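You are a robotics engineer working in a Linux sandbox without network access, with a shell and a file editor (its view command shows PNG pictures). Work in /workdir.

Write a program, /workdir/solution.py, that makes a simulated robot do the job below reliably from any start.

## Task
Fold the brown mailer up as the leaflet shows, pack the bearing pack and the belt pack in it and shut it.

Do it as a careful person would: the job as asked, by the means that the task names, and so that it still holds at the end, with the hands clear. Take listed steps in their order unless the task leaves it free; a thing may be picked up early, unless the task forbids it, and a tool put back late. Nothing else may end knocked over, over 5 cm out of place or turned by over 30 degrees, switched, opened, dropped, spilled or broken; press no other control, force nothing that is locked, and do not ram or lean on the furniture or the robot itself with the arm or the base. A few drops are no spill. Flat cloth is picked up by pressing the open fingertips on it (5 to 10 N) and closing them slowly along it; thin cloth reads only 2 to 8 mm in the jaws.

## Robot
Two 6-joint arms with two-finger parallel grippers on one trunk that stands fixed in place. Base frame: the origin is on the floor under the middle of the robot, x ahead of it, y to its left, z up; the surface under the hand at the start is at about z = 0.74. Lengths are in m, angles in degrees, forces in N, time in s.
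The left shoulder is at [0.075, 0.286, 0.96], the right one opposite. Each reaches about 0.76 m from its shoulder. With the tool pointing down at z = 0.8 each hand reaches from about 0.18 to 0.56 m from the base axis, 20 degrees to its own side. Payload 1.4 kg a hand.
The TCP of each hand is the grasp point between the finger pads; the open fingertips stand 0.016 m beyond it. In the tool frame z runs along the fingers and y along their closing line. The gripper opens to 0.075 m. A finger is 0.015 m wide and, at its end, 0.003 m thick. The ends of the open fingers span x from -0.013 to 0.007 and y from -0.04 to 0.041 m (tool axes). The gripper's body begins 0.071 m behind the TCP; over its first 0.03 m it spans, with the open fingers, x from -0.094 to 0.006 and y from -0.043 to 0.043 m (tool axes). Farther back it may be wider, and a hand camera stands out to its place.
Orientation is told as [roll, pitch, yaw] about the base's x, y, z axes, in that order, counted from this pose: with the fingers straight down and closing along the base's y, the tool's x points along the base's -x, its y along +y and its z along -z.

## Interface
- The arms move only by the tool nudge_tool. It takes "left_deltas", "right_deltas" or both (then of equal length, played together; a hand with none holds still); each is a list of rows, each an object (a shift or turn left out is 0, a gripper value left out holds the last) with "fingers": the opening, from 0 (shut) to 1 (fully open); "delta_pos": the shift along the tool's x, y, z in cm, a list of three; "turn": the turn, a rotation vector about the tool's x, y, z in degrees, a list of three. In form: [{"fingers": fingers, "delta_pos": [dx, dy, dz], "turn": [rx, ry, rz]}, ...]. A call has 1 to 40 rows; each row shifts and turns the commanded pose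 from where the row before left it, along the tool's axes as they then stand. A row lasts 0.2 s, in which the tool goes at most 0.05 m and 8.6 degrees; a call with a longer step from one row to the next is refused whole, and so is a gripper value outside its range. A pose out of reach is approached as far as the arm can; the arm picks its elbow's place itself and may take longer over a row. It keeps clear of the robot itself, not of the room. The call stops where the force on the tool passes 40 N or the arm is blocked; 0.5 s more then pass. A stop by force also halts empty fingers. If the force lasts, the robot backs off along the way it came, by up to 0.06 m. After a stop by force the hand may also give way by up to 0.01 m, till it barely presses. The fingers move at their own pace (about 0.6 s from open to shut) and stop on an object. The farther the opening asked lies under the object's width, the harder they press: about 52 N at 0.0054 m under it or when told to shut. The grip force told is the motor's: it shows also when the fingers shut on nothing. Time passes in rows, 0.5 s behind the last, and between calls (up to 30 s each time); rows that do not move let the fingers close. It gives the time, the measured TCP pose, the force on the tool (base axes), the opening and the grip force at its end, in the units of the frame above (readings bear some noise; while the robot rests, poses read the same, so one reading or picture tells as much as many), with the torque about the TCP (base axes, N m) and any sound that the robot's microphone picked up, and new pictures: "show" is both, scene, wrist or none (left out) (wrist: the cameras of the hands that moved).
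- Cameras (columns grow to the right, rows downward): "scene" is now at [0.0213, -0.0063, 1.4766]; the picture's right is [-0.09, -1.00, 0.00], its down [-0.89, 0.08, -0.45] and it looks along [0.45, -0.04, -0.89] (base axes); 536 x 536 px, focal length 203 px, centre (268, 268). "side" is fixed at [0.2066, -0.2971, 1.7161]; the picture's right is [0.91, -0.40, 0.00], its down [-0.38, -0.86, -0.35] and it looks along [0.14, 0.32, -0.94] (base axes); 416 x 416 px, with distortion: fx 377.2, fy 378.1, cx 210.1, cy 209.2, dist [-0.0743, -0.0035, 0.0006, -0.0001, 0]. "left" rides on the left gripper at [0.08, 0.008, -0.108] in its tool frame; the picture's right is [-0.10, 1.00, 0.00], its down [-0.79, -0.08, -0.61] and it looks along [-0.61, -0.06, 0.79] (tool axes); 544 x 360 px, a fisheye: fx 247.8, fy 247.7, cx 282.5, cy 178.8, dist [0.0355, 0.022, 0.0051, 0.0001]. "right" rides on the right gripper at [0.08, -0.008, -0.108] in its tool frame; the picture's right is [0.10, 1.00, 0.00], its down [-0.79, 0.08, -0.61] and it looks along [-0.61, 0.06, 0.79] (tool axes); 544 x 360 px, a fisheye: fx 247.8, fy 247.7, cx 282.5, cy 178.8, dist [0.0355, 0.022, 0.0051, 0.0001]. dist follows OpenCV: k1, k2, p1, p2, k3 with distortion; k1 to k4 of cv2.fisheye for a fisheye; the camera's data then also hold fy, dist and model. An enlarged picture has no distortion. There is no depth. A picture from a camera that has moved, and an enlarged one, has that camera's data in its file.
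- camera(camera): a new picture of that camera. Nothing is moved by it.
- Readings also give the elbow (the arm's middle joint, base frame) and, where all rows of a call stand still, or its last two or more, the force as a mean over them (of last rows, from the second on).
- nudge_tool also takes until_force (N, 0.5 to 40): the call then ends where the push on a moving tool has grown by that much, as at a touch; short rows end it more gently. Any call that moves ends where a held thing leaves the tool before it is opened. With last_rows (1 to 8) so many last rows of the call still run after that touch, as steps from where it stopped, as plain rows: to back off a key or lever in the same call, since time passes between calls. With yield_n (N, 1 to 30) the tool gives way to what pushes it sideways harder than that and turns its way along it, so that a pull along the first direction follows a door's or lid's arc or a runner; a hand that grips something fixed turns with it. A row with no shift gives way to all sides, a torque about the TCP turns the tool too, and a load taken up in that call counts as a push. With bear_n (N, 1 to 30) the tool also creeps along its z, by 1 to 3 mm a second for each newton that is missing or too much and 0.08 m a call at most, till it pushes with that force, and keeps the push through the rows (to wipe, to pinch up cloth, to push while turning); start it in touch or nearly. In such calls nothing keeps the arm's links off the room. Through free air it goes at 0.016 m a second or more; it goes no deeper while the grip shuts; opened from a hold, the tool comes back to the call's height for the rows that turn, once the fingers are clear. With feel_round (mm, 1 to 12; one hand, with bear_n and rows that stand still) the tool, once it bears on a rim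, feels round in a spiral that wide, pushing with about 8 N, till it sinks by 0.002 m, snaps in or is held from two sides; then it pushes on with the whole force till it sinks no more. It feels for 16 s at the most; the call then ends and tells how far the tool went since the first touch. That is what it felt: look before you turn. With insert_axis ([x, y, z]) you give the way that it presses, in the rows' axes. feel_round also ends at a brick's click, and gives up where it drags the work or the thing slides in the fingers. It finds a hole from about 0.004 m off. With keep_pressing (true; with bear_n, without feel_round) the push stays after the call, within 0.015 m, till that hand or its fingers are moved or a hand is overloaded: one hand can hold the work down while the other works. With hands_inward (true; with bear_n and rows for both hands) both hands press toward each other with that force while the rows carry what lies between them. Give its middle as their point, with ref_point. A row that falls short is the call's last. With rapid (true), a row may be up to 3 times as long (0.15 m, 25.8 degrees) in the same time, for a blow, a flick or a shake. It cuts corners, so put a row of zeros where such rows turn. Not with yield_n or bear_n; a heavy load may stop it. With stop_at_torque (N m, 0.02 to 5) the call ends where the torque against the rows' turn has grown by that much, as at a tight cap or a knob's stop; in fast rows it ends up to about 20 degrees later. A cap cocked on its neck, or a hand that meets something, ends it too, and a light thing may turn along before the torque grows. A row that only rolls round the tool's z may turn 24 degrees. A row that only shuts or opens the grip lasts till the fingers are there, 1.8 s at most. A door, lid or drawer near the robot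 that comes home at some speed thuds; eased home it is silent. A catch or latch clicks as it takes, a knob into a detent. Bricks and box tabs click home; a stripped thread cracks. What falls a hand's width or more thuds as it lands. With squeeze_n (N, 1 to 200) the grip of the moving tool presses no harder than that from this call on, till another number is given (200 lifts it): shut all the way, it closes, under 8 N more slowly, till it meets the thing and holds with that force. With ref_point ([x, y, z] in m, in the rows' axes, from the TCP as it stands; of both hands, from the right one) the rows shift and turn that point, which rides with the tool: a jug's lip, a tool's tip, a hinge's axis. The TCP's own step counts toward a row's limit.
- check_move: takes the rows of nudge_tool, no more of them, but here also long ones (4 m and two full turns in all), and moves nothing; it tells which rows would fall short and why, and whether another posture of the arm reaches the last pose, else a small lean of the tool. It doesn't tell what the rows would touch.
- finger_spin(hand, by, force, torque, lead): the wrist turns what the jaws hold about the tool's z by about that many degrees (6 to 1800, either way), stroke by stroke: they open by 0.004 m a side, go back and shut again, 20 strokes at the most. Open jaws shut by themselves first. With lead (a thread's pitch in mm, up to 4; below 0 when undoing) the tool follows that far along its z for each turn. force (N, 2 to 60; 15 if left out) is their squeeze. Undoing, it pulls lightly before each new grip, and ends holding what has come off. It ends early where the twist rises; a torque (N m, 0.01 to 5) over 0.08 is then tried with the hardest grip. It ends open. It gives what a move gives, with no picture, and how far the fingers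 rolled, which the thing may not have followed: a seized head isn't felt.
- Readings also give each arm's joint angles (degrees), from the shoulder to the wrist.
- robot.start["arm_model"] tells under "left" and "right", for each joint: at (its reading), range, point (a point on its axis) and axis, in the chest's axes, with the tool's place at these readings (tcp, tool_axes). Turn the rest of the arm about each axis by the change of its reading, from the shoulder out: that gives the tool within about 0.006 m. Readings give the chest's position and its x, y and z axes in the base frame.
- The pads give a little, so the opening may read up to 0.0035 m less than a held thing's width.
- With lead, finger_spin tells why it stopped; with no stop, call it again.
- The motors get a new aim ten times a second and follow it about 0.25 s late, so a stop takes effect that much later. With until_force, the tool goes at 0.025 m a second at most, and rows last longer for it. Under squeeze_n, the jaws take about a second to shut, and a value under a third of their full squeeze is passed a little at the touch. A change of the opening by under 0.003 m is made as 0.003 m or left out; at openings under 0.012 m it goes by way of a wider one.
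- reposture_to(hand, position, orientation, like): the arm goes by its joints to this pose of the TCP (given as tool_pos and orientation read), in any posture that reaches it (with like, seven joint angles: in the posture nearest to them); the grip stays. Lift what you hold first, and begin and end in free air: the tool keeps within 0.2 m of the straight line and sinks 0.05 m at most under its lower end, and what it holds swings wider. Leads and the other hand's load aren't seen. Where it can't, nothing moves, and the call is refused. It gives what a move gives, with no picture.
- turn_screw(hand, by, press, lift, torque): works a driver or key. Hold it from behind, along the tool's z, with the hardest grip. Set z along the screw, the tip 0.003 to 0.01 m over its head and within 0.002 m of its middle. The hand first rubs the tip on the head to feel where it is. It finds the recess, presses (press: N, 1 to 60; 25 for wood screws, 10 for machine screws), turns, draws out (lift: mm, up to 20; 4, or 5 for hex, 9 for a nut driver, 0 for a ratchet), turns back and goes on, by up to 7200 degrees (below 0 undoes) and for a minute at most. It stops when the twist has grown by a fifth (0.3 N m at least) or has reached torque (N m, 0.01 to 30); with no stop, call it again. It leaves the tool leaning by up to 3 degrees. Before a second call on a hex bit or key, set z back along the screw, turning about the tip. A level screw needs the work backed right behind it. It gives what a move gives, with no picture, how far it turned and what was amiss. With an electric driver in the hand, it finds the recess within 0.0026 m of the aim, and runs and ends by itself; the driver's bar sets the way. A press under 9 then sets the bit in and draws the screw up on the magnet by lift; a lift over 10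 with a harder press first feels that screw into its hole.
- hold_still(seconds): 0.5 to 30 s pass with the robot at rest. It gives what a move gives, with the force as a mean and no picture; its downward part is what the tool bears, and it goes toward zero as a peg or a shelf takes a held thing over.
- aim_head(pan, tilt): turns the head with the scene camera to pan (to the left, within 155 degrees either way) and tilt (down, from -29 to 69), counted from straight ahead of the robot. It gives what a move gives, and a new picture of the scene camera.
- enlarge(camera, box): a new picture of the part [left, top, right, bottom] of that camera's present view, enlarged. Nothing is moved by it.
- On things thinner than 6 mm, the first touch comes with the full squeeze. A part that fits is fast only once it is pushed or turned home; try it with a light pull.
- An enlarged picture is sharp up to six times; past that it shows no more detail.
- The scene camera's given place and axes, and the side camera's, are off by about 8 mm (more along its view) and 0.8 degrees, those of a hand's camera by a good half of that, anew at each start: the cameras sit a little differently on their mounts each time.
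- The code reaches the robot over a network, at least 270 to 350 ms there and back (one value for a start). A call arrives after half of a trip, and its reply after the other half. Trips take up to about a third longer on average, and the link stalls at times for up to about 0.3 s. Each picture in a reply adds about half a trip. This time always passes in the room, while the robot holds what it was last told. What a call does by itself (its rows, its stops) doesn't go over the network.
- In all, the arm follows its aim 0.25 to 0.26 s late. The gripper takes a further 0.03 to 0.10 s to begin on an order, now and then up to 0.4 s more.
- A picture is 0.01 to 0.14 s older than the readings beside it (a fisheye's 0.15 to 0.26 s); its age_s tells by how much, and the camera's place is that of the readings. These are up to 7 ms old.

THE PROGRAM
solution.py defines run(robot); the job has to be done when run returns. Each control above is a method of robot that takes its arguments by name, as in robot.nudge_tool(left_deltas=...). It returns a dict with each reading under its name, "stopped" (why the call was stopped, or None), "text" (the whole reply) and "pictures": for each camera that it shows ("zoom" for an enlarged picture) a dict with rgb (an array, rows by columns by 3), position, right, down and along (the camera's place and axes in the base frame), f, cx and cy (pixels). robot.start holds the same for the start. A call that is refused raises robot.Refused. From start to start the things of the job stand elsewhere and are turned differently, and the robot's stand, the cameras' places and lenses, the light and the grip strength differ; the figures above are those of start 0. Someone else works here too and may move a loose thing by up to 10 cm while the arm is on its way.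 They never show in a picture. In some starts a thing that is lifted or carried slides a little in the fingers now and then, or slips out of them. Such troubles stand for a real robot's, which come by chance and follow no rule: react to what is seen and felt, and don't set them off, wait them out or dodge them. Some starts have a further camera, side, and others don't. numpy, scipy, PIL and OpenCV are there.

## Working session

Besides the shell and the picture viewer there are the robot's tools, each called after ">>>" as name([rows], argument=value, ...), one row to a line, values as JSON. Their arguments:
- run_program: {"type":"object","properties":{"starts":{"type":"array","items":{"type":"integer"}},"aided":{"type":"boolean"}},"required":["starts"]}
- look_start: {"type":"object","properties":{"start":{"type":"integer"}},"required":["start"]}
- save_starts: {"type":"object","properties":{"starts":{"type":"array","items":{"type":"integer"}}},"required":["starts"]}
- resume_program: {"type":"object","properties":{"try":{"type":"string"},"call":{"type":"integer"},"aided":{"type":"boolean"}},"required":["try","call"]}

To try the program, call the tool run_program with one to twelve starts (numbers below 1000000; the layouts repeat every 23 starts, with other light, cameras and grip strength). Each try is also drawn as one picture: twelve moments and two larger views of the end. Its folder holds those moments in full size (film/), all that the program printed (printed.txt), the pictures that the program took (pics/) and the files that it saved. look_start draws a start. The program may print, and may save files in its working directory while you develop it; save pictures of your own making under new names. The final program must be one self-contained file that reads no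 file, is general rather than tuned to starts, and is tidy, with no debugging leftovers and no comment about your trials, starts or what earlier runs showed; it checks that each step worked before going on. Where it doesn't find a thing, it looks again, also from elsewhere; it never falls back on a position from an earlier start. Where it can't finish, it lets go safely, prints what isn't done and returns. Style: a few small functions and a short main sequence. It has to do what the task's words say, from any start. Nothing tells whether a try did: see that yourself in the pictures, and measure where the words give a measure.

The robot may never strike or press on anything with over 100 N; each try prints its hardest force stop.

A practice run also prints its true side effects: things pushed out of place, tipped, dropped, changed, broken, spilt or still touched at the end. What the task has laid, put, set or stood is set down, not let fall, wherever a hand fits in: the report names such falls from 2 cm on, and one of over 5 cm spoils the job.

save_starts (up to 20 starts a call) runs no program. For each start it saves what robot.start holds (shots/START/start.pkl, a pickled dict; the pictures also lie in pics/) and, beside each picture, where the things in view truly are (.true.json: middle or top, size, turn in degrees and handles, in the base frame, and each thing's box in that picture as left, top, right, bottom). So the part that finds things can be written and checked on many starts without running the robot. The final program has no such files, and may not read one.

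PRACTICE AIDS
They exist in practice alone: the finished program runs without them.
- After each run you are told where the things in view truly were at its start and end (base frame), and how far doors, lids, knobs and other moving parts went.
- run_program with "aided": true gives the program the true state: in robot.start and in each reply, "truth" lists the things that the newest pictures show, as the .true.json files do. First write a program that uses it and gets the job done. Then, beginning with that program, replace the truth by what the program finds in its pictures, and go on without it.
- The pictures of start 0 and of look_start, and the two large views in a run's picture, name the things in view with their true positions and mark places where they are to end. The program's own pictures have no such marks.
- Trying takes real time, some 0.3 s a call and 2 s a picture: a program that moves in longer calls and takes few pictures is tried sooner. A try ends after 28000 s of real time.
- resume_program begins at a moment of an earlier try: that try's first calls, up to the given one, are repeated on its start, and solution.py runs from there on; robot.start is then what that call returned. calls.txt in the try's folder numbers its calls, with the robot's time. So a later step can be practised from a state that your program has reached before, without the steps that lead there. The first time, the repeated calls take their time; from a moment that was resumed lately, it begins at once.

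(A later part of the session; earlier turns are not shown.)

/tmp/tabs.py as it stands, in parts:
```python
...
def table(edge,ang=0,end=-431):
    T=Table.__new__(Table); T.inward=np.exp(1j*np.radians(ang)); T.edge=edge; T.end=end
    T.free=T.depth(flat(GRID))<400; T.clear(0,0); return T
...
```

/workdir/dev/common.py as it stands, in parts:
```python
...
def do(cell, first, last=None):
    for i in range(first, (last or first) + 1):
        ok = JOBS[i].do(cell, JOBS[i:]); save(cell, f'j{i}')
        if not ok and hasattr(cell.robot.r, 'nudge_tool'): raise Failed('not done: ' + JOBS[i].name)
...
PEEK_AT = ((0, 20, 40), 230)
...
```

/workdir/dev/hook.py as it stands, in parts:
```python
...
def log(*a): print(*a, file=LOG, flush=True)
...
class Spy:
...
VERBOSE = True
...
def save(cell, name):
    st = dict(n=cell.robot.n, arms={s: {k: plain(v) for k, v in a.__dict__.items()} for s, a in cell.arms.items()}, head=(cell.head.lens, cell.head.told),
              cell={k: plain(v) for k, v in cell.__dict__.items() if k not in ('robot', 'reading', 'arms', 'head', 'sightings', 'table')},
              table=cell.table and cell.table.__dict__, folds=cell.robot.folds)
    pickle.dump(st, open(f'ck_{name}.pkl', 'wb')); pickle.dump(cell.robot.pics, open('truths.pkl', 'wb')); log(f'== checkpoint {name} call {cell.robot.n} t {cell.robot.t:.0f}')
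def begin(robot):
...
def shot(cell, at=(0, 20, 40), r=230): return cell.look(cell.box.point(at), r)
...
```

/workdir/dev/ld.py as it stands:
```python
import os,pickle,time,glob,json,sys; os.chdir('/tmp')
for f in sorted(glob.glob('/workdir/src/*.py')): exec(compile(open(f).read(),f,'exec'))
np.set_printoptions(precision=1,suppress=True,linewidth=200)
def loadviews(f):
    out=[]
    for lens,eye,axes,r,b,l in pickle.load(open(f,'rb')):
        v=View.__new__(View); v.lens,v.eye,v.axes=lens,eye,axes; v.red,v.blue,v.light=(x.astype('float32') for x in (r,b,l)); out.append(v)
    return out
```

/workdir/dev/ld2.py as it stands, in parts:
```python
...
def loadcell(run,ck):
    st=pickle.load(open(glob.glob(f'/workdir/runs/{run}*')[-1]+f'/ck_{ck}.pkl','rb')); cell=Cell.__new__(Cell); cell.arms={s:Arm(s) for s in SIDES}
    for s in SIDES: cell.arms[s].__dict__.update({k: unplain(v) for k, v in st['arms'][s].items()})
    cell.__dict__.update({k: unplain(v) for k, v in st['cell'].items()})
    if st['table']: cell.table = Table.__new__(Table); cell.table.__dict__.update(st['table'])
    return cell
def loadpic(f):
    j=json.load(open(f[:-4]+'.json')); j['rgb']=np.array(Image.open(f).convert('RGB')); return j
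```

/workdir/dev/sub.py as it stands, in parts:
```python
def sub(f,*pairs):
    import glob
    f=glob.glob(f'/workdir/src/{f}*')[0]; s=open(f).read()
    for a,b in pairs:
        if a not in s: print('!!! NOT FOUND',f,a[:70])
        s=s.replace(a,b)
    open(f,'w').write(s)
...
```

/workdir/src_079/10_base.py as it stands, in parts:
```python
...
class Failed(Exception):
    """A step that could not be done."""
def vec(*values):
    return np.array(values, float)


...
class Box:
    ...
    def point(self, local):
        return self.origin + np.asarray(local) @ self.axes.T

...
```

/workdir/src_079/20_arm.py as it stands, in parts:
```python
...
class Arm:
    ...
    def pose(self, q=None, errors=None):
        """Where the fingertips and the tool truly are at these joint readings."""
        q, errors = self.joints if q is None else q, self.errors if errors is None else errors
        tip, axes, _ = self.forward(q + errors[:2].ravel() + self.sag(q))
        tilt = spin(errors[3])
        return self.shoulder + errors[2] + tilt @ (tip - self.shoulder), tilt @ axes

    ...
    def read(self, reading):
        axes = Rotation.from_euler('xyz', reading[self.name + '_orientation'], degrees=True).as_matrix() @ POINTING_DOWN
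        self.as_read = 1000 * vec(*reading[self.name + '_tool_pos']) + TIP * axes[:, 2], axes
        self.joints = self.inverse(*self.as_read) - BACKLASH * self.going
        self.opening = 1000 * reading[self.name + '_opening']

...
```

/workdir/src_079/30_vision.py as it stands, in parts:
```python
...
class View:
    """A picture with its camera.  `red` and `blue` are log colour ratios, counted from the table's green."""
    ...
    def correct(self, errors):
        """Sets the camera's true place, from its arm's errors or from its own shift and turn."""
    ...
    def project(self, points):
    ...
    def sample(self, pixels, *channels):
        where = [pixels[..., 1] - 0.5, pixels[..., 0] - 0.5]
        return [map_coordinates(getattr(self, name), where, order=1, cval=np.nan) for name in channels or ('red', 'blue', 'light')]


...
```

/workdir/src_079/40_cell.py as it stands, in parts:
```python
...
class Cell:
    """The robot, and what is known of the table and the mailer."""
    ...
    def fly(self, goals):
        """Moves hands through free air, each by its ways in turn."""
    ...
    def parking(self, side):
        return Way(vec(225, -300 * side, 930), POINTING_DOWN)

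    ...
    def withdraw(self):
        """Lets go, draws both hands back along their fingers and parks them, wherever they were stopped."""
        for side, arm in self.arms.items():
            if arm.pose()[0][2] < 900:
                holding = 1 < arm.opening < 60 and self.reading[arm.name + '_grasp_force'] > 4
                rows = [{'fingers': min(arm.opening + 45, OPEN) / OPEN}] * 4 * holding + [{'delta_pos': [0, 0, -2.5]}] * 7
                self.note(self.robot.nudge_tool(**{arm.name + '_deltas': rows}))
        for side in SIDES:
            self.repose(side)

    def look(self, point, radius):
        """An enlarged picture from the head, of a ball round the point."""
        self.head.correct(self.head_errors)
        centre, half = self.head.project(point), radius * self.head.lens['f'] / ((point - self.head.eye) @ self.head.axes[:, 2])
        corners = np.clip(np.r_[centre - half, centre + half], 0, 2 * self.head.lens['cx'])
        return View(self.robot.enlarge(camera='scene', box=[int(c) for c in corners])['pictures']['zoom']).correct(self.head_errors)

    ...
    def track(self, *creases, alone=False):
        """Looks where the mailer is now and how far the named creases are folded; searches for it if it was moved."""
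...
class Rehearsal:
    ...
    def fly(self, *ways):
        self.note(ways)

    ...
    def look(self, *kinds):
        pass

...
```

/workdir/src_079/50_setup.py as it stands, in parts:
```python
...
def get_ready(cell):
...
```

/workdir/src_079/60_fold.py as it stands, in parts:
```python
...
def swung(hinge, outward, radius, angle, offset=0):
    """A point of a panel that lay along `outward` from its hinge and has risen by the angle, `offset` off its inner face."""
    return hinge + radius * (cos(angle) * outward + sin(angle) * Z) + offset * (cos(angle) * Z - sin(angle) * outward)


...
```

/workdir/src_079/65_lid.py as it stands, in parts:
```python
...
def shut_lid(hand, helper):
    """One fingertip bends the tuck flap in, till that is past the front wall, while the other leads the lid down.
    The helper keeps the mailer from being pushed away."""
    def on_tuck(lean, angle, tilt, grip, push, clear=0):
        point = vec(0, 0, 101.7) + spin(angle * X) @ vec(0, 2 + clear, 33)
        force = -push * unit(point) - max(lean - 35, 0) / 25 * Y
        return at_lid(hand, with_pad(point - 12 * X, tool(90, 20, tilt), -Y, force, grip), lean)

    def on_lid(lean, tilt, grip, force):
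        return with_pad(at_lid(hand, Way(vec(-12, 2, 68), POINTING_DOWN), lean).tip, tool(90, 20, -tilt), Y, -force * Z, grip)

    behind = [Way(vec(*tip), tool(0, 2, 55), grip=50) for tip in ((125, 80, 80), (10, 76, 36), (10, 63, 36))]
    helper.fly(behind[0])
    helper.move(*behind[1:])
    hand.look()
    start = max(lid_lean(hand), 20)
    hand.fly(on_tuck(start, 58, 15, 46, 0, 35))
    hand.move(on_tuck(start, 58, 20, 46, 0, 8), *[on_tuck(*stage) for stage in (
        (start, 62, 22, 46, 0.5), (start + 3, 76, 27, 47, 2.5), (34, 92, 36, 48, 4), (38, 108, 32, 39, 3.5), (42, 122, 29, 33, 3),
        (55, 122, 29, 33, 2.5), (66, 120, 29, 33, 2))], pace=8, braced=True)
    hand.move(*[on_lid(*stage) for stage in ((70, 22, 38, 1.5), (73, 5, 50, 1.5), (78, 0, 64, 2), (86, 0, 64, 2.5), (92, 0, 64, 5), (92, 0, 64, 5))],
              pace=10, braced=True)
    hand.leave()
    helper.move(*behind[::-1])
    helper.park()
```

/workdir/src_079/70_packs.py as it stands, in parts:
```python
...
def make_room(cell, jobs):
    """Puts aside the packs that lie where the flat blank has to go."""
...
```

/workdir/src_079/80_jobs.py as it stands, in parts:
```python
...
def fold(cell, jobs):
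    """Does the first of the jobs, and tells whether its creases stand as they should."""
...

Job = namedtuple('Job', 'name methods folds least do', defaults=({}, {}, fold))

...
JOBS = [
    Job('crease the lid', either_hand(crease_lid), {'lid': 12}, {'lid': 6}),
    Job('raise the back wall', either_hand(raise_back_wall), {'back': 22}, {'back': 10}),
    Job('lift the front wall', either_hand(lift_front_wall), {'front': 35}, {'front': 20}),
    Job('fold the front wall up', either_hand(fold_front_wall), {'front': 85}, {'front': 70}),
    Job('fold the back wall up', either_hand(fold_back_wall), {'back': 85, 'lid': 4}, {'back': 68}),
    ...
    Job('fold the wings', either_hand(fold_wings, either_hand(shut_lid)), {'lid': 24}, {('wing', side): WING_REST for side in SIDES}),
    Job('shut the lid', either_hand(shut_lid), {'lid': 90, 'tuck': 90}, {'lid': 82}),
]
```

View /tmp/a.png

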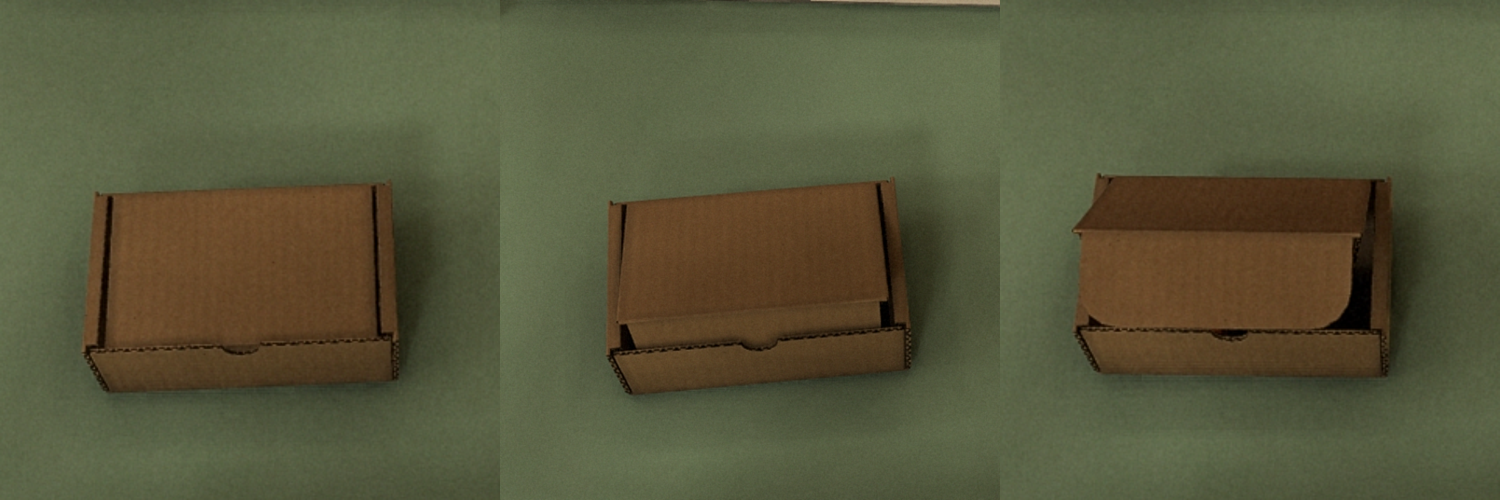

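```bash
cd /workdir; python3 - <<'E'
exec(open('/workdir/dev/sub.py').read())
sub('65',("hand.fly(on_tuck(start, 58, 15, 46, 0, 35))","hand.fly(on_tuck(start, 58, 2, 46, 0, 32))"),("on_tuck(start, 58, 20, 46, 0, 8)","on_tuck(start, 58, 12, 46, 0, 8)"),
("(start, 62, 22, 46, 0.5), (start + 3, 76, 27, 47, 2.5)","(start, 62, 17, 46, 0.5), (start + 3, 76, 25, 47, 2.5)"),("max(lean - 35, 0) / 25","max(lean - 42, 0) / 25"))
s=open('src/65_lid.py').read().rstrip('\n')+'''


def is_lid_down(cell):
    """A lid that stands ajar shows its front crease as a line across the mailer."""
    view, leans = cell.look(cell.box.origin, 150), np.arange(36, 82, 0.5)
    lines = [[swung(vec(x, 52.5, 59.5), Y, 103, 90 + lean) for x in range(-60, 61, 4)] for lean in leans]
    light = view.sample(view.project(cell.box.point(np.reshape(lines, (-1, 3)))))[2].reshape(len(leans), -1).mean(1)
    return abs(light[4:] - light[:-4]).max() < 0.07


'''
open('src/65_lid.py','w').write(s)
sub('40',("            if arm.pose()[0][2] < 900:\n","            tip = arm.pose()[0]\n            if tip[2] < 960 and np.linalg.norm(tip - self.parking(side).tip) > 60:\n"))
s=open('src/80_jobs.py').read()
s=s.replace('''Job = namedtuple''','''def shut(cell, jobs):
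    return fold(cell, jobs) and is_lid_down(cell)


Job = namedtuple''').replace("{'lid': 90, 'tuck': 90}, {'lid': 82})","{'lid': 90, 'tuck': 90}, {'lid': 75}, shut)").rstrip('\n')+'''


def persist(cell, jobs):
    """Does the first of the jobs, anew if need be."""
    job = jobs[0]
    for attempt in range(4):
        try:
            if job.do(cell, jobs):
                return
            print(f'{job.name}: the result is not as it should be')
        except Failed as trouble:
            print(f'{job.name}: {trouble}')
            cell.withdraw()
            cell.track(*job.folds)
    raise Failed('it did not work in four attempts')


def run(robot):
    cell, jobs = Cell(robot), list(JOBS)
    try:
        get_ready(cell)
        make_room(cell, jobs)
        while jobs:
            persist(cell, jobs)
            jobs.pop(0)
        print('The mailer is folded, packed and shut.')
    except (Failed, robot.Refused) as trouble:
        cell.withdraw()
        print(f'Stopped: {trouble}.  Not done: {"; ".join(job.name for job in jobs)}.')
'''
open('src/80_jobs.py','w').write(s)
E
python3 dev/win.py 15; cat dev/mk.py; cat dev/ld2.py; sed -n '1,/^def make_room/p' src/70_packs.py
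```

```text
                             [320 340 360 380 400 420 440 460 480]
15 shut_lid            1 n= 9 [10 17 20 18 13  8  3 -1 -1]
      360 hand [-12.   8. 149.] [ 45.  36.  74.  57.  75. -43.]
      440 hand [-12.   8. 149.] [ 38.  56.  38.  74.  73. -50.]
"""python3 dev/mk.py experiment.py [RUN checkpoint] -> solution.py (dev build)"""
import sys,glob,base64,zlib,pickle
src=''.join(open(f).read() for f in sorted(glob.glob('/workdir/src/*.py')))
state='None'
if len(sys.argv)>2:
    run=glob.glob(f'/workdir/runs/{sys.argv[2]}*')[-1]; raw=open(f'{run}/ck_{sys.argv[3]}.pkl','rb').read()
    state=repr(base64.b64encode(zlib.compress(raw)).decode()); print('resume',run.split('/')[-1],'call',pickle.loads(raw)['n'])
out=src+open('/workdir/dev/hook.py').read()+f'\nSTATE = {state}\n'+open('/workdir/dev/common.py').read()+open(sys.argv[1]).read()
compile(out,'solution.py','exec'); open('/workdir/solution.py','w').write(out)
if len(sys.argv)>2:
    import os,types,traceback; os.chdir('/tmp'); g={}; exec(compile(out,'solution.py','exec'),g)
    import numpy as np,itertools; BP=np.array(list(itertools.product((-90,6),(-57,57),(-86,-112)))+list(itertools.product((72,104),(-22,22),(-110,-145)))); lowest=[99]
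    worst=[99,None]; said=[]
    def play(self,steps,**kw):
        for s,st in steps.items():
            a=self.arms[s]
            for w in st:
                m=a.margin(w)
                low=(w.tip+BP@w.tool.T)[:,2].min()-740
                if low<lowest[0]: lowest[:]=round(low),a.name,self.box.local(w.tip).round()
                if m<worst[0]: worst[:]=m,(a.name,self.box.local(w.tip).round())
            a.aim=st[-1]; a.joints=a.solve(a.aim)
            g_=[w.grip for w in st if w.grip is not None]
            if g_: a.opening=g_[-1]
    def check(self,side,ways):
        for w in ways:
            m=self.arms[side].margin(w)
            if m<2 and not said.append(1) and len(said)<5: print('UNREACHABLE',self.arms[side].name,self.box.local(w.tip).round(),self.arms[side].solve(w).round(), 'line',[f.lineno for f in traceback.extract_stack() if f.filename=='solution.py'])
    C=g['Cell']; C.play=play; C.check_reach=check; C.look=C.overview=C.track=C.look_from_hand=lambda *a,**k:None; g['drag_toward']=lambda c,goal:setattr(c,'box',Box_(goal.origin,goal.heading,c.box.folds)); Box_=g['Box']; g['find_packs']=g['look_for_pack']=lambda *a:True; flip=itertools.cycle((False,True)); g['is_packed']=lambda *a:next(flip); g['save']=g['J']=g['check_hold']=lambda *a,**k:None; g['Arm'].learn_lag=g['Hand'].check_grip=lambda *a:None
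    try: g['run'](types.SimpleNamespace(start={},Refused=Exception))
    except Exception: print('DRY:',traceback.format_exc()[-500:])
    print('dry run: worst margin %.0f'%worst[0],worst[1],'lowest body',lowest)
exec(open('/tmp/ld.py').read())
from PIL import Image
def unplain(o): return Way(*o[1]) if o[0] == 'Way' else Box(*o[1:]) if o[0] == 'Box' else {k: unplain(v) for k, v in o[1].items()} if o[0] == 'dict' else o[1]
def loadcell(run,ck):
    st=pickle.load(open(glob.glob(f'/workdir/runs/{run}*')[-1]+f'/ck_{ck}.pkl','rb')); cell=Cell.__new__(Cell); cell.arms={s:Arm(s) for s in SIDES}
    for s in SIDES: cell.arms[s].__dict__.update({k: unplain(v) for k, v in st['arms'][s].items()})
    cell.__dict__.update({k: unplain(v) for k, v in st['cell'].items()})
    if st['table']: cell.table = Table.__new__(Table); cell.table.__dict__.update(st['table'])
    return cell
def loadpic(f):
    j=json.load(open(f[:-4]+'.json')); j['rgb']=np.array(Image.open(f).convert('RGB')); return j
# ---------------------------------------------------------------- the packs
# A pack is gripped across its width, with the hand leaning along its length.

LEANS, PACKING_LEAN = (0, 18, 33, 40), 33


def over_pack(lean, height, grip=None):
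    return Way(vec(0, 0, height), tool(90, lean), grip=grip)


def reach_down(lean):
    return lambda hand, helper=None: hand.move(over_pack(lean, 70, OPEN), over_pack(lean, 8))


def grasp_comfort(cell, side, lean, frames):
    """The hand's comfort over some places of a pack.  It is less where the hand leans toward the mailer."""
    camera = flat(frames.origin + side * (100 + 1.5 * lean) * frames.axes[..., 0])
    apart = abs(camera - flat(cell.box.origin)) if cell.box.folds.get('back', 0) > 45 else np.inf
    return np.minimum(comfort(cell, Method(reach_down(lean), side), frames), np.maximum((apart - 150) / 3, ENOUGH - 1))


def grasp_frame(cell, name, side, lean):
    """The pack's frame, turned end for end if that suits the hand better, and the hand's comfort there."""
    frames = [cell.packs[name].changed((0, 0, turn)) for turn in (0, 180)]
    comforts = grasp_comfort(cell, side, lean, stacked(frames))
    return frames[comforts.argmax()], comforts.max()


def find_packs(cell, views, names):
    """Notes where those of the named packs lie that the views show.  Tells whether they showed all."""
    found = {name: sight_pack(views, PACKS[name], cell.box.origin[2]) for name in names}
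    for name in filter(found.get, names):
        cell.packs[name] = found[name]
        cell.table.clear(flat(found[name].origin), 70)
    return all(found.values())


def look_for_pack(cell, name):
    """Looks where a pack lay last, then from the parked hands, then all over the table."""
    def views():
        if name in cell.packs:
            yield cell.look(cell.packs[name].origin, 200)
        yield from map(cell.look_from_hand, SIDES)
        yield from (cell.look(vec(420, y, cell.box.origin[2]), 300) for y in (0, -350, 350))
        for side in SIDES:
            for x, y in ((330, 420), (430, 300), (330, 150)):
                cell.fly({side: [Way(vec(x, -y * side, 980), POINTING_DOWN, grip=OPEN)]})
                yield cell.look_from_hand(side)
            cell.park(side)

    if not any(find_packs(cell, [view], [name]) for view in views()):
        raise Failed(f'the {name} was not found')
    cell.park(*SIDES)


def check_hold(hand, name):
    if abs(hand.arm.opening - PACKS[name].width) > 7:
        raise Failed(f'the {name} is not in the hand')


def pick_up(cell, name, side, lean):
    """Goes over the pack till the hand's camera shows it right below, and lifts it."""
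    for _ in range(4):
        hand = Hand(cell, side, grasp_frame(cell, name, side, lean)[0])
        hand.fly(over_pack(lean, 70, OPEN))
        if not find_packs(cell, [cell.look_from_hand(side)], [name]):
            raise Failed(f'the {name} is not where it was')
        if np.linalg.norm(cell.packs[name].origin - hand.frame.origin) < 25:
            break
    hand = Hand(cell, side, grasp_frame(cell, name, side, lean)[0])
    hand.move(over_pack(lean, 35), over_pack(lean, 20), over_pack(lean, 3), over_pack(lean, 3), pace=12)
    hand.move(over_pack(lean, 3, SHUT), over_pack(lean, 3))
    check_hold(hand, name)
    hand.move(over_pack(lean, 38))


def set_down(hand, name, lean, height):
    """Carries the held pack over the origin of the hand's frame, at a height, and lowers it there."""
    hand.move(over_pack(lean, height), pace=35)
    check_hold(hand, name)
    hand.move(over_pack(lean, 15), over_pack(lean, 2), over_pack(lean, 2), pace=12)
    hand.move(over_pack(lean, 2, PACKS[name].width + 12), over_pack(lean, 2))
    hand.move(over_pack(lean, max(height, 70)))
    hand.park()
    hand.cell.packs[name] = hand.frame


def put_aside(cell, name, route, least=-1000):
    """Moves a pack to a free spot as far as need be from the mailer's route, and turns it handily for packing."""
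    places = flat(GRID[::5, ::5]).ravel()
    others = [abs(places - flat(pack.origin)) - 50 for other, pack in cell.packs.items() if other != name]
    places = places[(np.min([cell.table.room(places), *others], 0) > 50) & (cell.table.depth(places) > 45)]
    places, turns = (part.ravel() for part in np.meshgrid(places, np.exp(1j * np.radians([-70, -35, 0, 35, 70]))))
    worth = np.minimum(abs(places[:, None] - route).min(1), 335) - 0.1 * abs(places - flat(cell.packs[name].origin))
    plans = []
    for side in SIDES:
        frames = frames_at(cell, places, side * turns * (flat(cell.arms[side].shoulder) - places))
        for_packing = grasp_comfort(cell, side, PACKING_LEAN, frames)
        for lean in LEANS:
            ease = np.minimum(np.minimum(for_packing, grasp_comfort(cell, side, lean, frames)), grasp_frame(cell, name, side, lean)[1])
            scores = np.where(ease > ENOUGH + 1, worth + 4 * np.minimum(ease, 10) - lean / 2, -np.inf)
            plans.append((scores.max(), side, lean, frame_of(frames, scores.argmax())))
    score, side, lean, spot = max(plans, key=lambda plan: plan[0])
    if score > least:
        pick_up(cell, name, side, lean)
        hand = Hand(cell, side, spot)
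        hand.fly(over_pack(lean, 38))
        set_down(hand, name, lean, 38)


def make_room(cell, jobs):
```

```bash
cd /workdir; cat >> dev/common.py <<'E'
print = lambda *a, **k: log('PRINT', *a)
def full(cell, first=None, last=99):
    import traceback
    try:
        if first is None:
            get_ready(cell); log('  ready', cell.box.origin, f'{cell.box.heading:.0f} edge {cell.table.edge:.0f} inward {np.degrees(np.angle(cell.table.inward)):.0f} end {cell.table.end:.0f}', {k: (v.origin[:2].round(), round(v.heading)) for k, v in cell.packs.items()}, 'sightings', len(cell.sightings)); save(cell, 'cal')
        if first in (None, -1):
            make_room(cell, JOBS); save(cell, 'room'); first = 0
        for i in range(first, min(last + 1, len(JOBS))):
            persist(cell, JOBS[i:]); save(cell, f'j{i}')
        log('ALL DONE', cell.robot.n, f'{cell.robot.t:.0f}s')
    except Exception:
        log('STOPPED', traceback.format_exc()[-900:]); save(cell, 'stop')
    shot(cell, *PEEK_AT)
_pick = pick_up
def pick_up(cell, name, side, lean): log('  pick', name, side, lean, cell.packs[name].origin[:2]); _pick(cell, name, side, lean)
_carry = carry_toward
def carry_toward(cell, goal): log('  carry'); _carry(cell, goal)
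_spy_pics = Spy.__init__
E
cat > /tmp/s1.py <<'E'
exec(open('/workdir/dev/ld2.py').read())
for r,ck in (('079','j15'),('075','j15'),('078','j15'),('077','j15')):
    cell=loadcell(r,ck); p=loadpic(sorted(glob.glob(f'/workdir/runs/{r}_start0/pics/*zoom.png'))[-1]); view=View(p).correct(cell.head_errors)
    leans=np.arange(36, 82, 0.5)
    lines = [[swung(vec(x, 52.5, 59.5), Y, 103, 90 + lean) for x in range(-60, 61, 4)] for lean in leans]
    light = view.sample(view.project(cell.box.point(np.reshape(lines, (-1, 3)))))[2].reshape(len(leans), -1).mean(1)
    d=abs(light[4:] - light[:-4]); print(r,d.max().round(3),leans[d.argmax()+2],(d[::4]*100).round().astype(int))
E
python3 /tmp/s1.py; cat > dev/f.py <<'E'
def run(robot):
    global VERBOSE; VERBOSE = False
    full(begin(robot))
E
python3 dev/mk.py dev/f.py
```

```text
079 0.026 39.0 [0 3 1 0 1 1 1 0 1 0 1 2 0 1 0 0 1 0 1 0 1 1]
075 0.129 75.0 [ 4  1  0  2  1  1  1  2  2  2  1  1  2  0  1  0  1  2  5 13  4  3]
078 0.406 50.0 [ 2  1  4  1  3  0 14 26  6  1  0  0  0  1  1  0  0  1  0  0  1  0]
077 0.34 53.0 [ 2  2  4  2  2  1  1  2 34  8  3  1  0  0  0  0  0  1  1  0  1  0]
```

>>> run_program(starts=[1,4,6], aided=true)

```text
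start 1: the program crashed; ended at 3 s after 3 calls; force stops 0; side effects: none; picture: runs/080_start1/film.png
truly, at the start (base frame, m): brown mailer middle [0.36, -0.066, 0.741], turned -120.0 degrees; bearing pack middle [0.377, 0.228, 0.748], turned -160.0 degrees; brown mailer inside top [0.363, -0.068, 0.743], turned -120.0 degrees; belt pack middle [0.491, -0.343, 0.748], turned 32.0 degrees; brown mailer right back ear middle [0.376, -0.199, 0.741], turned to 0.0 degrees (shut 90.0, open 0.0); brown mailer right outer wall middle [0.302, -0.168, 0.741], turned to -0.0 degrees (shut 90.0, open 0.0); brown mailer right wall top middle [0.286, -0.196, 0.741], turned to 0.0 degrees (shut 90.0, open 0.0); brown mailer front wall middle [0.289, -0.026, 0.741], turned to 0.0 degrees (shut 90.0, open 0.0); brown mailer left front ear middle [0.343, 0.067, 0.741], turned to -0.0 degrees (shut 90.0, open 0.0); brown mailer right inner wall middle [0.27, -0.224, 0.741], turned to 0.0 degrees (shut 90.0, open 0.0); brown mailer back wall middle [0.431, -0.106, 0.741], turned to -0.0 degrees (shut 90.0, open 0.0); brown mailer right lid wing middle [0.452, -0.231, 0.741], turned to 0.0 degrees (shut 90.0, open 0.0); brown mailer right front ear middle [0.237, -0.12, 0.741], turned to -0.0 degrees (shut 90.0, open 0.0); brown mailer left outer wall middle [0.417, 0.036, 0.741], turned to -0.0 degrees (shut 90.0, open 0.0); brown mailer lid middle [0.5, -0.145, 0.741], turned to -0.0 degrees (shut 90.0, open 0.0); brown mailer left wall top middle [0.433, 0.065, 0.741], turned to 0.0 degrees (shut 90.0, open 0.0)
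truly, at the end (base frame, m): brown mailer middle [0.36, -0.066, 0.741], turned -120.0 degrees; bearing pack middle [0.377, 0.228, 0.748], turned -160.0 degrees; brown mailer inside top [0.363, -0.068, 0.743], turned -120.0 degrees; belt pack middle [0.491, -0.343, 0.748], turned 32.0 degrees; brown mailer right inner wall middle [0.27, -0.224, 0.741], turned to 0.0 degrees (shut 90.0, open 0.0); brown mailer right wall top middle [0.286, -0.196, 0.741], turned to 0.0 degrees (shut 90.0, open 0.0); brown mailer right outer wall middle [0.302, -0.168, 0.741], turned to -0.0 degrees (shut 90.0, open 0.0); silicone sock middle [0.323, 0.448, 0.75], turned -90.0 degrees; brown mailer right front ear middle [0.237, -0.12, 0.741], turned to -0.0 degrees (shut 90.0, open 0.0); brown mailer right back ear middle [0.376, -0.199, 0.741], turned to 0.0 degrees (shut 90.0, open 0.0); brown mailer right lid wing middle [0.452, -0.231, 0.741], turned to 0.0 degrees (shut 90.0, open 0.0); brown mailer left front ear middle [0.343, 0.067, 0.741], turned to -0.0 degrees (shut 90.0, open 0.0); brown mailer front wall middle [0.289, -0.026, 0.741], turned to 0.0 degrees (shut 90.0, open 0.0); brown mailer back wall middle [0.431, -0.106, 0.741], turned to -0.0 degrees (shut 90.0, open 0.0); brown mailer left inner wall middle [0.449, 0.092, 0.741], turned to 0.0 degrees (shut 90.0, open 0.0); brown mailer left wall top middle [0.433, 0.065, 0.741], turned to 0.0 degrees (shut 90.0, open 0.0)
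truly, parts that move: brown mailer right back ear turns from 90 (shut) to 0 (open) degrees: 0 at the start, 0 to 0 on the way, 0 at the end; brown mailer right outer wall turns from 90 (shut) to 0 (open) degrees: -0 at the start, -0 to -0 on the way, -0 at the end; brown mailer right wall top turns from 90 (shut) to 0 (open) degrees: 0 at the start, 0 to 0 on the way, 0 at the end; brown mailer front wall turns from 90 (shut) to 0 (open) degrees: 0 at the start, 0 to 0 on the way, 0 at the end; brown mailer left front ear turns from 90 (shut) to 0 (open) degrees: -0 at the start, -0 to -0 on the way, -0 at the end; brown mailer right inner wall turns from 90 (shut) to 0 (open) degrees: 0 at the start, 0 to 0 on the way, 0 at the end; brown mailer back wall turns from 90 (shut) to 0 (open) degrees: -0 at the start, -0 to -0 on the way, -0 at the end; brown mailer right lid wing turns from 90 (shut) to 0 (open) degrees: 0 at the start, 0 to 0 on the way, 0 at the end
 "solution.py", line 1784, in <lambda>
    print = lambda *a, **k: log('PRINT', *a)
                            ~~~^^^^^^^^^^^^^
  File "solution.py", line 1684, in log
    def log(*a): print(*a, file=LOG, flush=True)
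                 ~~~~~^^^^^^^^^^^^^^^^^^^^^^^^^^
  File "solution.py", line 1784, in <lambda>
    print = lambda *a, **k: log('PRINT', *a)
                            ~~~^^^^^^^^^^^^^
  File "solution.py", line 1684, in log
    def log(*a): print(*a, file=LOG, flush=True)
                 ~~~~~^^^^^^^^^^^^^^^^^^^^^^^^^^
  File "solution.py", line 1784, in <lambda>
    print = lambda *a, **k: log('PRINT', *a)
                            ~~~^^^^^^^^^^^^^
  File "solution.py", line 1684, in log
    def log(*a): print(*a, file=LOG, flush=True)
                 ~~~~~^^^^^^^^^^^^^^^^^^^^^^^^^^
  File "solution.py", line 1784, in <lambda>
    print = lambda *a, **k: log('PRINT', *a)
                            ~~~^^^^^^^^^^^^^
  File "solution.py", line 1684, in log
    def log(*a): print(*a, file=LOG, flush=True)
                 ~~~~~^^^^^^^^^^^^^^^^^^^^^^^^^^
  File "solution.py", line 1784, in <lambda>
    print = lambda *a, **k: log('PRINT', *a)
                            ~~~^^^^^^^^^^^^^
  File "solution.py", line 1684, in log
    def log(*a): print(*a, file=LOG, flush=True)
                 ~~~~~^^^^^^^^^^^^^^^^^^^^^^^^^^
  File "solution.py", line 1784, in <lambda>
    print = lambda *a, **k: log('PRINT', *a)
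                            ~~~^^^^^^^^^^^^^
  File "solution.py", line 1684, in log
    def log(*a): print(*a, file=LOG, flush=True)
                 ~~~~~^^^^^^^^^^^^^^^^^^^^^^^^^^
  File "solution.py", line 1784, in <lambda>
    print = lambda *a, **k: log('PRINT', *a)
                            ~~~^^^^^^^^^^^^^
  File "solution.py", line 1684, in log
    def log(*a): print(*a, file=LOG, flush=True)
                 ~~~~~^^^^^^^^^^^^^^^^^^^^^^^^^^
  File "solution.py", line 1784, in <lambda>
    print = lambda *a, **k: log('PRINT', *a)
                            ~~~^^^^^^^^^^^^^
  File "solution.py", line 1684, in log
    def log(*a): print(*a, file=LOG, flush=True)
                 ~~~~~^^^^^^^^^^^^^^^^^^^^^^^^^^
  File "solution.py", line 1784, in <lambda>
    print = lambda *a, **k: log('PRINT', *a)
                            ~~~^^^^^^^^^^^^^
  File "solution.py", line 1684, in log
    def log(*a): print(*a, file=LOG, flush=True)
                 ~~~~~^^^^^^^^^^^^^^^^^^^^^^^^^^
RecursionError: maximum recursion depth exceeded

start 4: the program crashed; ended at 4 s after 3 calls; force stops 0; side effects: none; picture: runs/080_start4/film.png
truly, at the start (base frame, m): brown mailer middle [0.427, -0.028, 0.741], turned -148.0 degrees; bearing pack middle [0.457, 0.254, 0.748], turned 90.0 degrees; brown mailer inside top [0.43, -0.032, 0.743], turned -148.0 degrees; belt pack middle [0.4, -0.311, 0.748], turned -91.0 degrees; silicone sock middle [0.273, 0.498, 0.75], turned -90.0 degrees; brown mailer right back ear middle [0.379, -0.154, 0.741], turned to 0.0 degrees (shut 90.0, open 0.0); brown mailer right lid wing middle [0.431, -0.218, 0.741], turned to 0.0 degrees (shut 90.0, open 0.0); brown mailer right inner wall middle [0.274, -0.125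, 0.741], turned to 0.0 degrees (shut 90.0, open 0.0); brown mailer right wall top middle [0.301, -0.108, 0.741], turned to 0.0 degrees (shut 90.0, open 0.0); brown mailer right outer wall middle [0.328, -0.091, 0.741], turned to -0.0 degrees (shut 90.0, open 0.0); brown mailer back wall middle [0.471, -0.097, 0.741], turned to -0.0 degrees (shut 90.0, open 0.0); brown mailer lid middle [0.514, -0.165, 0.741], turned to -0.0 degrees (shut 90.0, open 0.0); scrap tray middle [0.513, 0.368, 0.751], turned -90.0 degrees; brown mailer right front ear middle [0.293, -0.018, 0.741], turned to -0.0 degrees (shut 90.0, open 0.0); brown mailer tuck flap middle [0.554, -0.229, 0.741], turned to -0.0 degrees (shut 90.0, open 0.0); brown mailer front wall middle [0.384, 0.04, 0.741], turned to 0.0 degrees (shut 90.0, open 0.0)
truly, at the end (base frame, m): brown mailer middle [0.427, -0.028, 0.741], turned -148.0 degrees; bearing pack middle [0.457, 0.254, 0.748], turned 90.0 degrees; brown mailer inside top [0.43, -0.032, 0.743], turned -148.0 degrees; belt pack middle [0.4, -0.311, 0.748], turned -91.0 degrees; brown mailer right inner wall middle [0.274, -0.125, 0.741], turned to 0.0 degrees (shut 90.0, open 0.0); silicone sock middle [0.273, 0.498, 0.75], turned -90.0 degrees; brown mailer right wall top middle [0.301, -0.108, 0.741], turned to 0.0 degrees (shut 90.0, open 0.0); brown mailer right back ear middle [0.379, -0.154, 0.741], turned to 0.0 degrees (shut 90.0, open 0.0); brown mailer right lid wing middle [0.431, -0.218, 0.741], turned to 0.0 degrees (shut 90.0, open 0.0); brown mailer right outer wall middle [0.328, -0.091, 0.741], turned to -0.0 degrees (shut 90.0, open 0.0); brown mailer right front ear middle [0.293, -0.018, 0.741], turned to -0.0 degrees (shut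 90.0, open 0.0); scrap tray middle [0.513, 0.368, 0.751], turned -90.0 degrees; brown mailer front wall middle [0.384, 0.04, 0.741], turned to 0.0 degrees (shut 90.0, open 0.0); brown mailer back wall middle [0.471, -0.097, 0.741], turned to -0.0 degrees (shut 90.0, open 0.0); brown mailer lid middle [0.514, -0.165, 0.741], turned to -0.0 degrees (shut 90.0, open 0.0); brown mailer left front ear middle [0.476, 0.097, 0.741], turned to -0.0 degrees (shut 90.0, open 0.0)
truly, parts that move: brown mailer right back ear turns from 90 (shut) to 0 (open) degrees: 0 at the start, 0 to 0 on the way, 0 at the end; brown mailer right lid wing turns from 90 (shut) to 0 (open) degrees: 0 at the start, 0 to 0 on the way, 0 at the end; brown mailer right inner wall turns from 90 (shut) to 0 (open) degrees: 0 at the start, 0 to 0 on the way, 0 at the end; brown mailer right wall top turns from 90 (shut) to 0 (open) degrees: 0 at the start, 0 to 0 on the way, 0 at the end; brown mailer right outer wall turns from 90 (shut) to 0 (open) degrees: -0 at the start, -0 to -0 on the way, -0 at the end; brown mailer back wall turns from 90 (shut) to 0 (open) degrees: -0 at the start, -0 to -0 on the way, -0 at the end; brown mailer lid turns from 90 (shut) to 0 (open) degrees: -0 at the start, -0 to -0 on the way, -0 at the end; brown mailer right front ear turns from 90 (shut) to 0 (open) degrees: -0 at the start, -0 to -0 on the way, -0 at the end
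 "solution.py", line 1784, in <lambda>
    print = lambda *a, **k: log('PRINT', *a)
                            ~~~^^^^^^^^^^^^^
  File "solution.py", line 1684, in log
    def log(*a): print(*a, file=LOG, flush=True)
                 ~~~~~^^^^^^^^^^^^^^^^^^^^^^^^^^
  File "solution.py", line 1784, in <lambda>
    print = lambda *a, **k: log('PRINT', *a)
                            ~~~^^^^^^^^^^^^^
  File "solution.py", line 1684, in log
    def log(*a): print(*a, file=LOG, flush=True)
                 ~~~~~^^^^^^^^^^^^^^^^^^^^^^^^^^
  File "solution.py", line 1784, in <lambda>
    print = lambda *a, **k: log('PRINT', *a)
                            ~~~^^^^^^^^^^^^^
  File "solution.py", line 1684, in log
    def log(*a): print(*a, file=LOG, flush=True)
                 ~~~~~^^^^^^^^^^^^^^^^^^^^^^^^^^
  File "solution.py", line 1784, in <lambda>
    print = lambda *a, **k: log('PRINT', *a)
                            ~~~^^^^^^^^^^^^^
  File "solution.py", line 1684, in log
    def log(*a): print(*a, file=LOG, flush=True)
                 ~~~~~^^^^^^^^^^^^^^^^^^^^^^^^^^
  File "solution.py", line 1784, in <lambda>
    print = lambda *a, **k: log('PRINT', *a)
                            ~~~^^^^^^^^^^^^^
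  File "solution.py", line 1684, in log
    def log(*a): print(*a, file=LOG, flush=True)
                 ~~~~~^^^^^^^^^^^^^^^^^^^^^^^^^^
  File "solution.py", line 1784, in <lambda>
    print = lambda *a, **k: log('PRINT', *a)
                            ~~~^^^^^^^^^^^^^
  File "solution.py", line 1684, in log
    def log(*a): print(*a, file=LOG, flush=True)
                 ~~~~~^^^^^^^^^^^^^^^^^^^^^^^^^^
  File "solution.py", line 1784, in <lambda>
    print = lambda *a, **k: log('PRINT', *a)
                            ~~~^^^^^^^^^^^^^
  File "solution.py", line 1684, in log
    def log(*a): print(*a, file=LOG, flush=True)
                 ~~~~~^^^^^^^^^^^^^^^^^^^^^^^^^^
  File "solution.py", line 1784, in <lambda>
    print = lambda *a, **k: log('PRINT', *a)
                            ~~~^^^^^^^^^^^^^
  File "solution.py", line 1684, in log
    def log(*a): print(*a, file=LOG, flush=True)
                 ~~~~~^^^^^^^^^^^^^^^^^^^^^^^^^^
  File "solution.py", line 1784, in <lambda>
    print = lambda *a, **k: log('PRINT', *a)
                            ~~~^^^^^^^^^^^^^
  File "solution.py", line 1684, in log
    def log(*a): print(*a, file=LOG, flush=True)
                 ~~~~~^^^^^^^^^^^^^^^^^^^^^^^^^^
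RecursionError: maximum recursion depth exceeded

start 6: the program crashed; ended at 4 s after 3 calls; force stops 0; side effects: none; picture: runs/080_start6/film.png
truly, at the start (base frame, m): brown mailer middle [0.454, -0.144, 0.741], turned -96.0 degrees; bearing pack middle [0.413, 0.298, 0.748], turned -4.0 degrees; brown mailer inside top [0.458, -0.144, 0.743], turned -96.0 degrees; belt pack middle [0.5, -0.41, 0.748], turned 45.0 degrees; silicone sock middle [0.373, 0.448, 0.75], turned -90.0 degrees; brown mailer right front ear middle [0.362, -0.242, 0.741], turned to -0.0 degrees (shut 90.0, open 0.0); brown mailer right wall top middle [0.437, -0.293, 0.741], turned to 0.0 degrees (shut 90.0, open 0.0); brown mailer right outer wall middle [0.441, -0.26, 0.741], turned to -0.0 degrees (shut 90.0, open 0.0); brown mailer front wall middle [0.373, -0.135, 0.741], turned to 0.0 degrees (shut 90.0, open 0.0); brown mailer right inner wall middle [0.434, -0.324, 0.741], turned to 0.0 degrees (shut 90.0, open 0.0); brown mailer right back ear middle [0.522, -0.26, 0.741], turned to 0.0 degrees (shut 90.0, open 0.0); brown mailer left front ear middle [0.386, -0.027, 0.741], turned to -0.0 degrees (shut 90.0, open 0.0); brown mailer back wall middle [0.535, -0.153, 0.741], turned to -0.0 degrees (shut 90.0, open 0.0); scrap tray middle [0.613, 0.318, 0.751], turned -90.0 degrees; brown mailer left outer wall middle [0.467, -0.027, 0.741], turned to -0.0 degrees (shut 90.0, open 0.0); brown mailer right lid wing middle [0.604, -0.259, 0.741], turned to 0.0 degrees (shut 90.0, open 0.0)
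truly, at the end (base frame, m): brown mailer middle [0.454, -0.144, 0.741], turned -96.0 degrees; bearing pack middle [0.413, 0.298, 0.748], turned -4.0 degrees; brown mailer inside top [0.458, -0.144, 0.743], turned -96.0 degrees; belt pack middle [0.5, -0.41, 0.748], turned 45.0 degrees; brown mailer right front ear middle [0.362, -0.242, 0.741], turned to -0.0 degrees (shut 90.0, open 0.0); silicone sock middle [0.373, 0.448, 0.75], turned -90.0 degrees; brown mailer right inner wall middle [0.434, -0.324, 0.741], turned to 0.0 degrees (shut 90.0, open 0.0); brown mailer right wall top middle [0.437, -0.293, 0.741], turned to 0.0 degrees (shut 90.0, open 0.0); brown mailer right outer wall middle [0.441, -0.26, 0.741], turned to -0.0 degrees (shut 90.0, open 0.0); brown mailer front wall middle [0.373, -0.135, 0.741], turned to 0.0 degrees (shut 90.0, open 0.0); brown mailer right back ear middle [0.522, -0.26, 0.741], turned to 0.0 degrees (shut 90.0, open 0.0); brown mailer left front ear middle [0.386, -0.027, 0.741], turned to -0.0 degrees (shut 90.0, open 0.0); brown mailer back wall middle [0.535, -0.153, 0.741], turned to -0.0 degrees (shut 90.0, open 0.0); brown mailer left outer wall middle [0.467, -0.027, 0.741], turned to -0.0 degrees (shut 90.0, open 0.0); brown mailer left inner wall middle [0.474, 0.037, 0.741], turned to 0.0 degrees (shut 90.0, open 0.0); brown mailer right lid wing middle [0.604, -0.259, 0.741], turned to 0.0 degrees (shut 90.0, open 0.0)
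truly, parts that move: brown mailer right front ear turns from 90 (shut) to 0 (open) degrees: -0 at the start, -0 to -0 on the way, -0 at the end; brown mailer right wall top turns from 90 (shut) to 0 (open) degrees: 0 at the start, 0 to 0 on the way, 0 at the end; brown mailer right outer wall turns from 90 (shut) to 0 (open) degrees: -0 at the start, -0 to -0 on the way, -0 at the end; brown mailer front wall turns from 90 (shut) to 0 (open) degrees: 0 at the start, 0 to 0 on the way, 0 at the end; brown mailer right inner wall turns from 90 (shut) to 0 (open) degrees: 0 at the start, 0 to 0 on the way, 0 at the end; brown mailer right back ear turns from 90 (shut) to 0 (open) degrees: 0 at the start, 0 to 0 on the way, 0 at the end; brown mailer left front ear turns from 90 (shut) to 0 (open) degrees: -0 at the start, -0 to -0 on the way, -0 at the end; brown mailer back wall turns from 90 (shut) to 0 (open) degrees: -0 at the start, -0 to -0 on the way, -0 at the end
 "solution.py", line 1784, in <lambda>
    print = lambda *a, **k: log('PRINT', *a)
                            ~~~^^^^^^^^^^^^^
  File "solution.py", line 1684, in log
    def log(*a): print(*a, file=LOG, flush=True)
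                 ~~~~~^^^^^^^^^^^^^^^^^^^^^^^^^^
  File "solution.py", line 1784, in <lambda>
    print = lambda *a, **k: log('PRINT', *a)
                            ~~~^^^^^^^^^^^^^
  File "solution.py", line 1684, in log
    def log(*a): print(*a, file=LOG, flush=True)
                 ~~~~~^^^^^^^^^^^^^^^^^^^^^^^^^^
  File "solution.py", line 1784, in <lambda>
    print = lambda *a, **k: log('PRINT', *a)
                            ~~~^^^^^^^^^^^^^
  File "solution.py", line 1684, in log
    def log(*a): print(*a, file=LOG, flush=True)
                 ~~~~~^^^^^^^^^^^^^^^^^^^^^^^^^^
  File "solution.py", line 1784, in <lambda>
    print = lambda *a, **k: log('PRINT', *a)
                            ~~~^^^^^^^^^^^^^
  File "solution.py", line 1684, in log
    def log(*a): print(*a, file=LOG, flush=True)
                 ~~~~~^^^^^^^^^^^^^^^^^^^^^^^^^^
  File "solution.py", line 1784, in <lambda>
    print = lambda *a, **k: log('PRINT', *a)
                            ~~~^^^^^^^^^^^^^
  File "solution.py", line 1684, in log
    def log(*a): print(*a, file=LOG, flush=True)
                 ~~~~~^^^^^^^^^^^^^^^^^^^^^^^^^^
  File "solution.py", line 1784, in <lambda>
    print = lambda *a, **k: log('PRINT', *a)
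                            ~~~^^^^^^^^^^^^^
  File "solution.py", line 1684, in log
    def log(*a): print(*a, file=LOG, flush=True)
                 ~~~~~^^^^^^^^^^^^^^^^^^^^^^^^^^
  File "solution.py", line 1784, in <lambda>
    print = lambda *a, **k: log('PRINT', *a)
                            ~~~^^^^^^^^^^^^^
  File "solution.py", line 1684, in log
    def log(*a): print(*a, file=LOG, flush=True)
                 ~~~~~^^^^^^^^^^^^^^^^^^^^^^^^^^
  File "solution.py", line 1784, in <lambda>
    print = lambda *a, **k: log('PRINT', *a)
                            ~~~^^^^^^^^^^^^^
  File "solution.py", line 1684, in log
    def log(*a): print(*a, file=LOG, flush=True)
                 ~~~~~^^^^^^^^^^^^^^^^^^^^^^^^^^
  File "solution.py", line 1784, in <lambda>
    print = lambda *a, **k: log('PRINT', *a)
                            ~~~^^^^^^^^^^^^^
  File "solution.py", line 1684, in log
    def log(*a): print(*a, file=LOG, flush=True)
                 ~~~~~^^^^^^^^^^^^^^^^^^^^^^^^^^
RecursionError: maximum recursion depth exceeded
```

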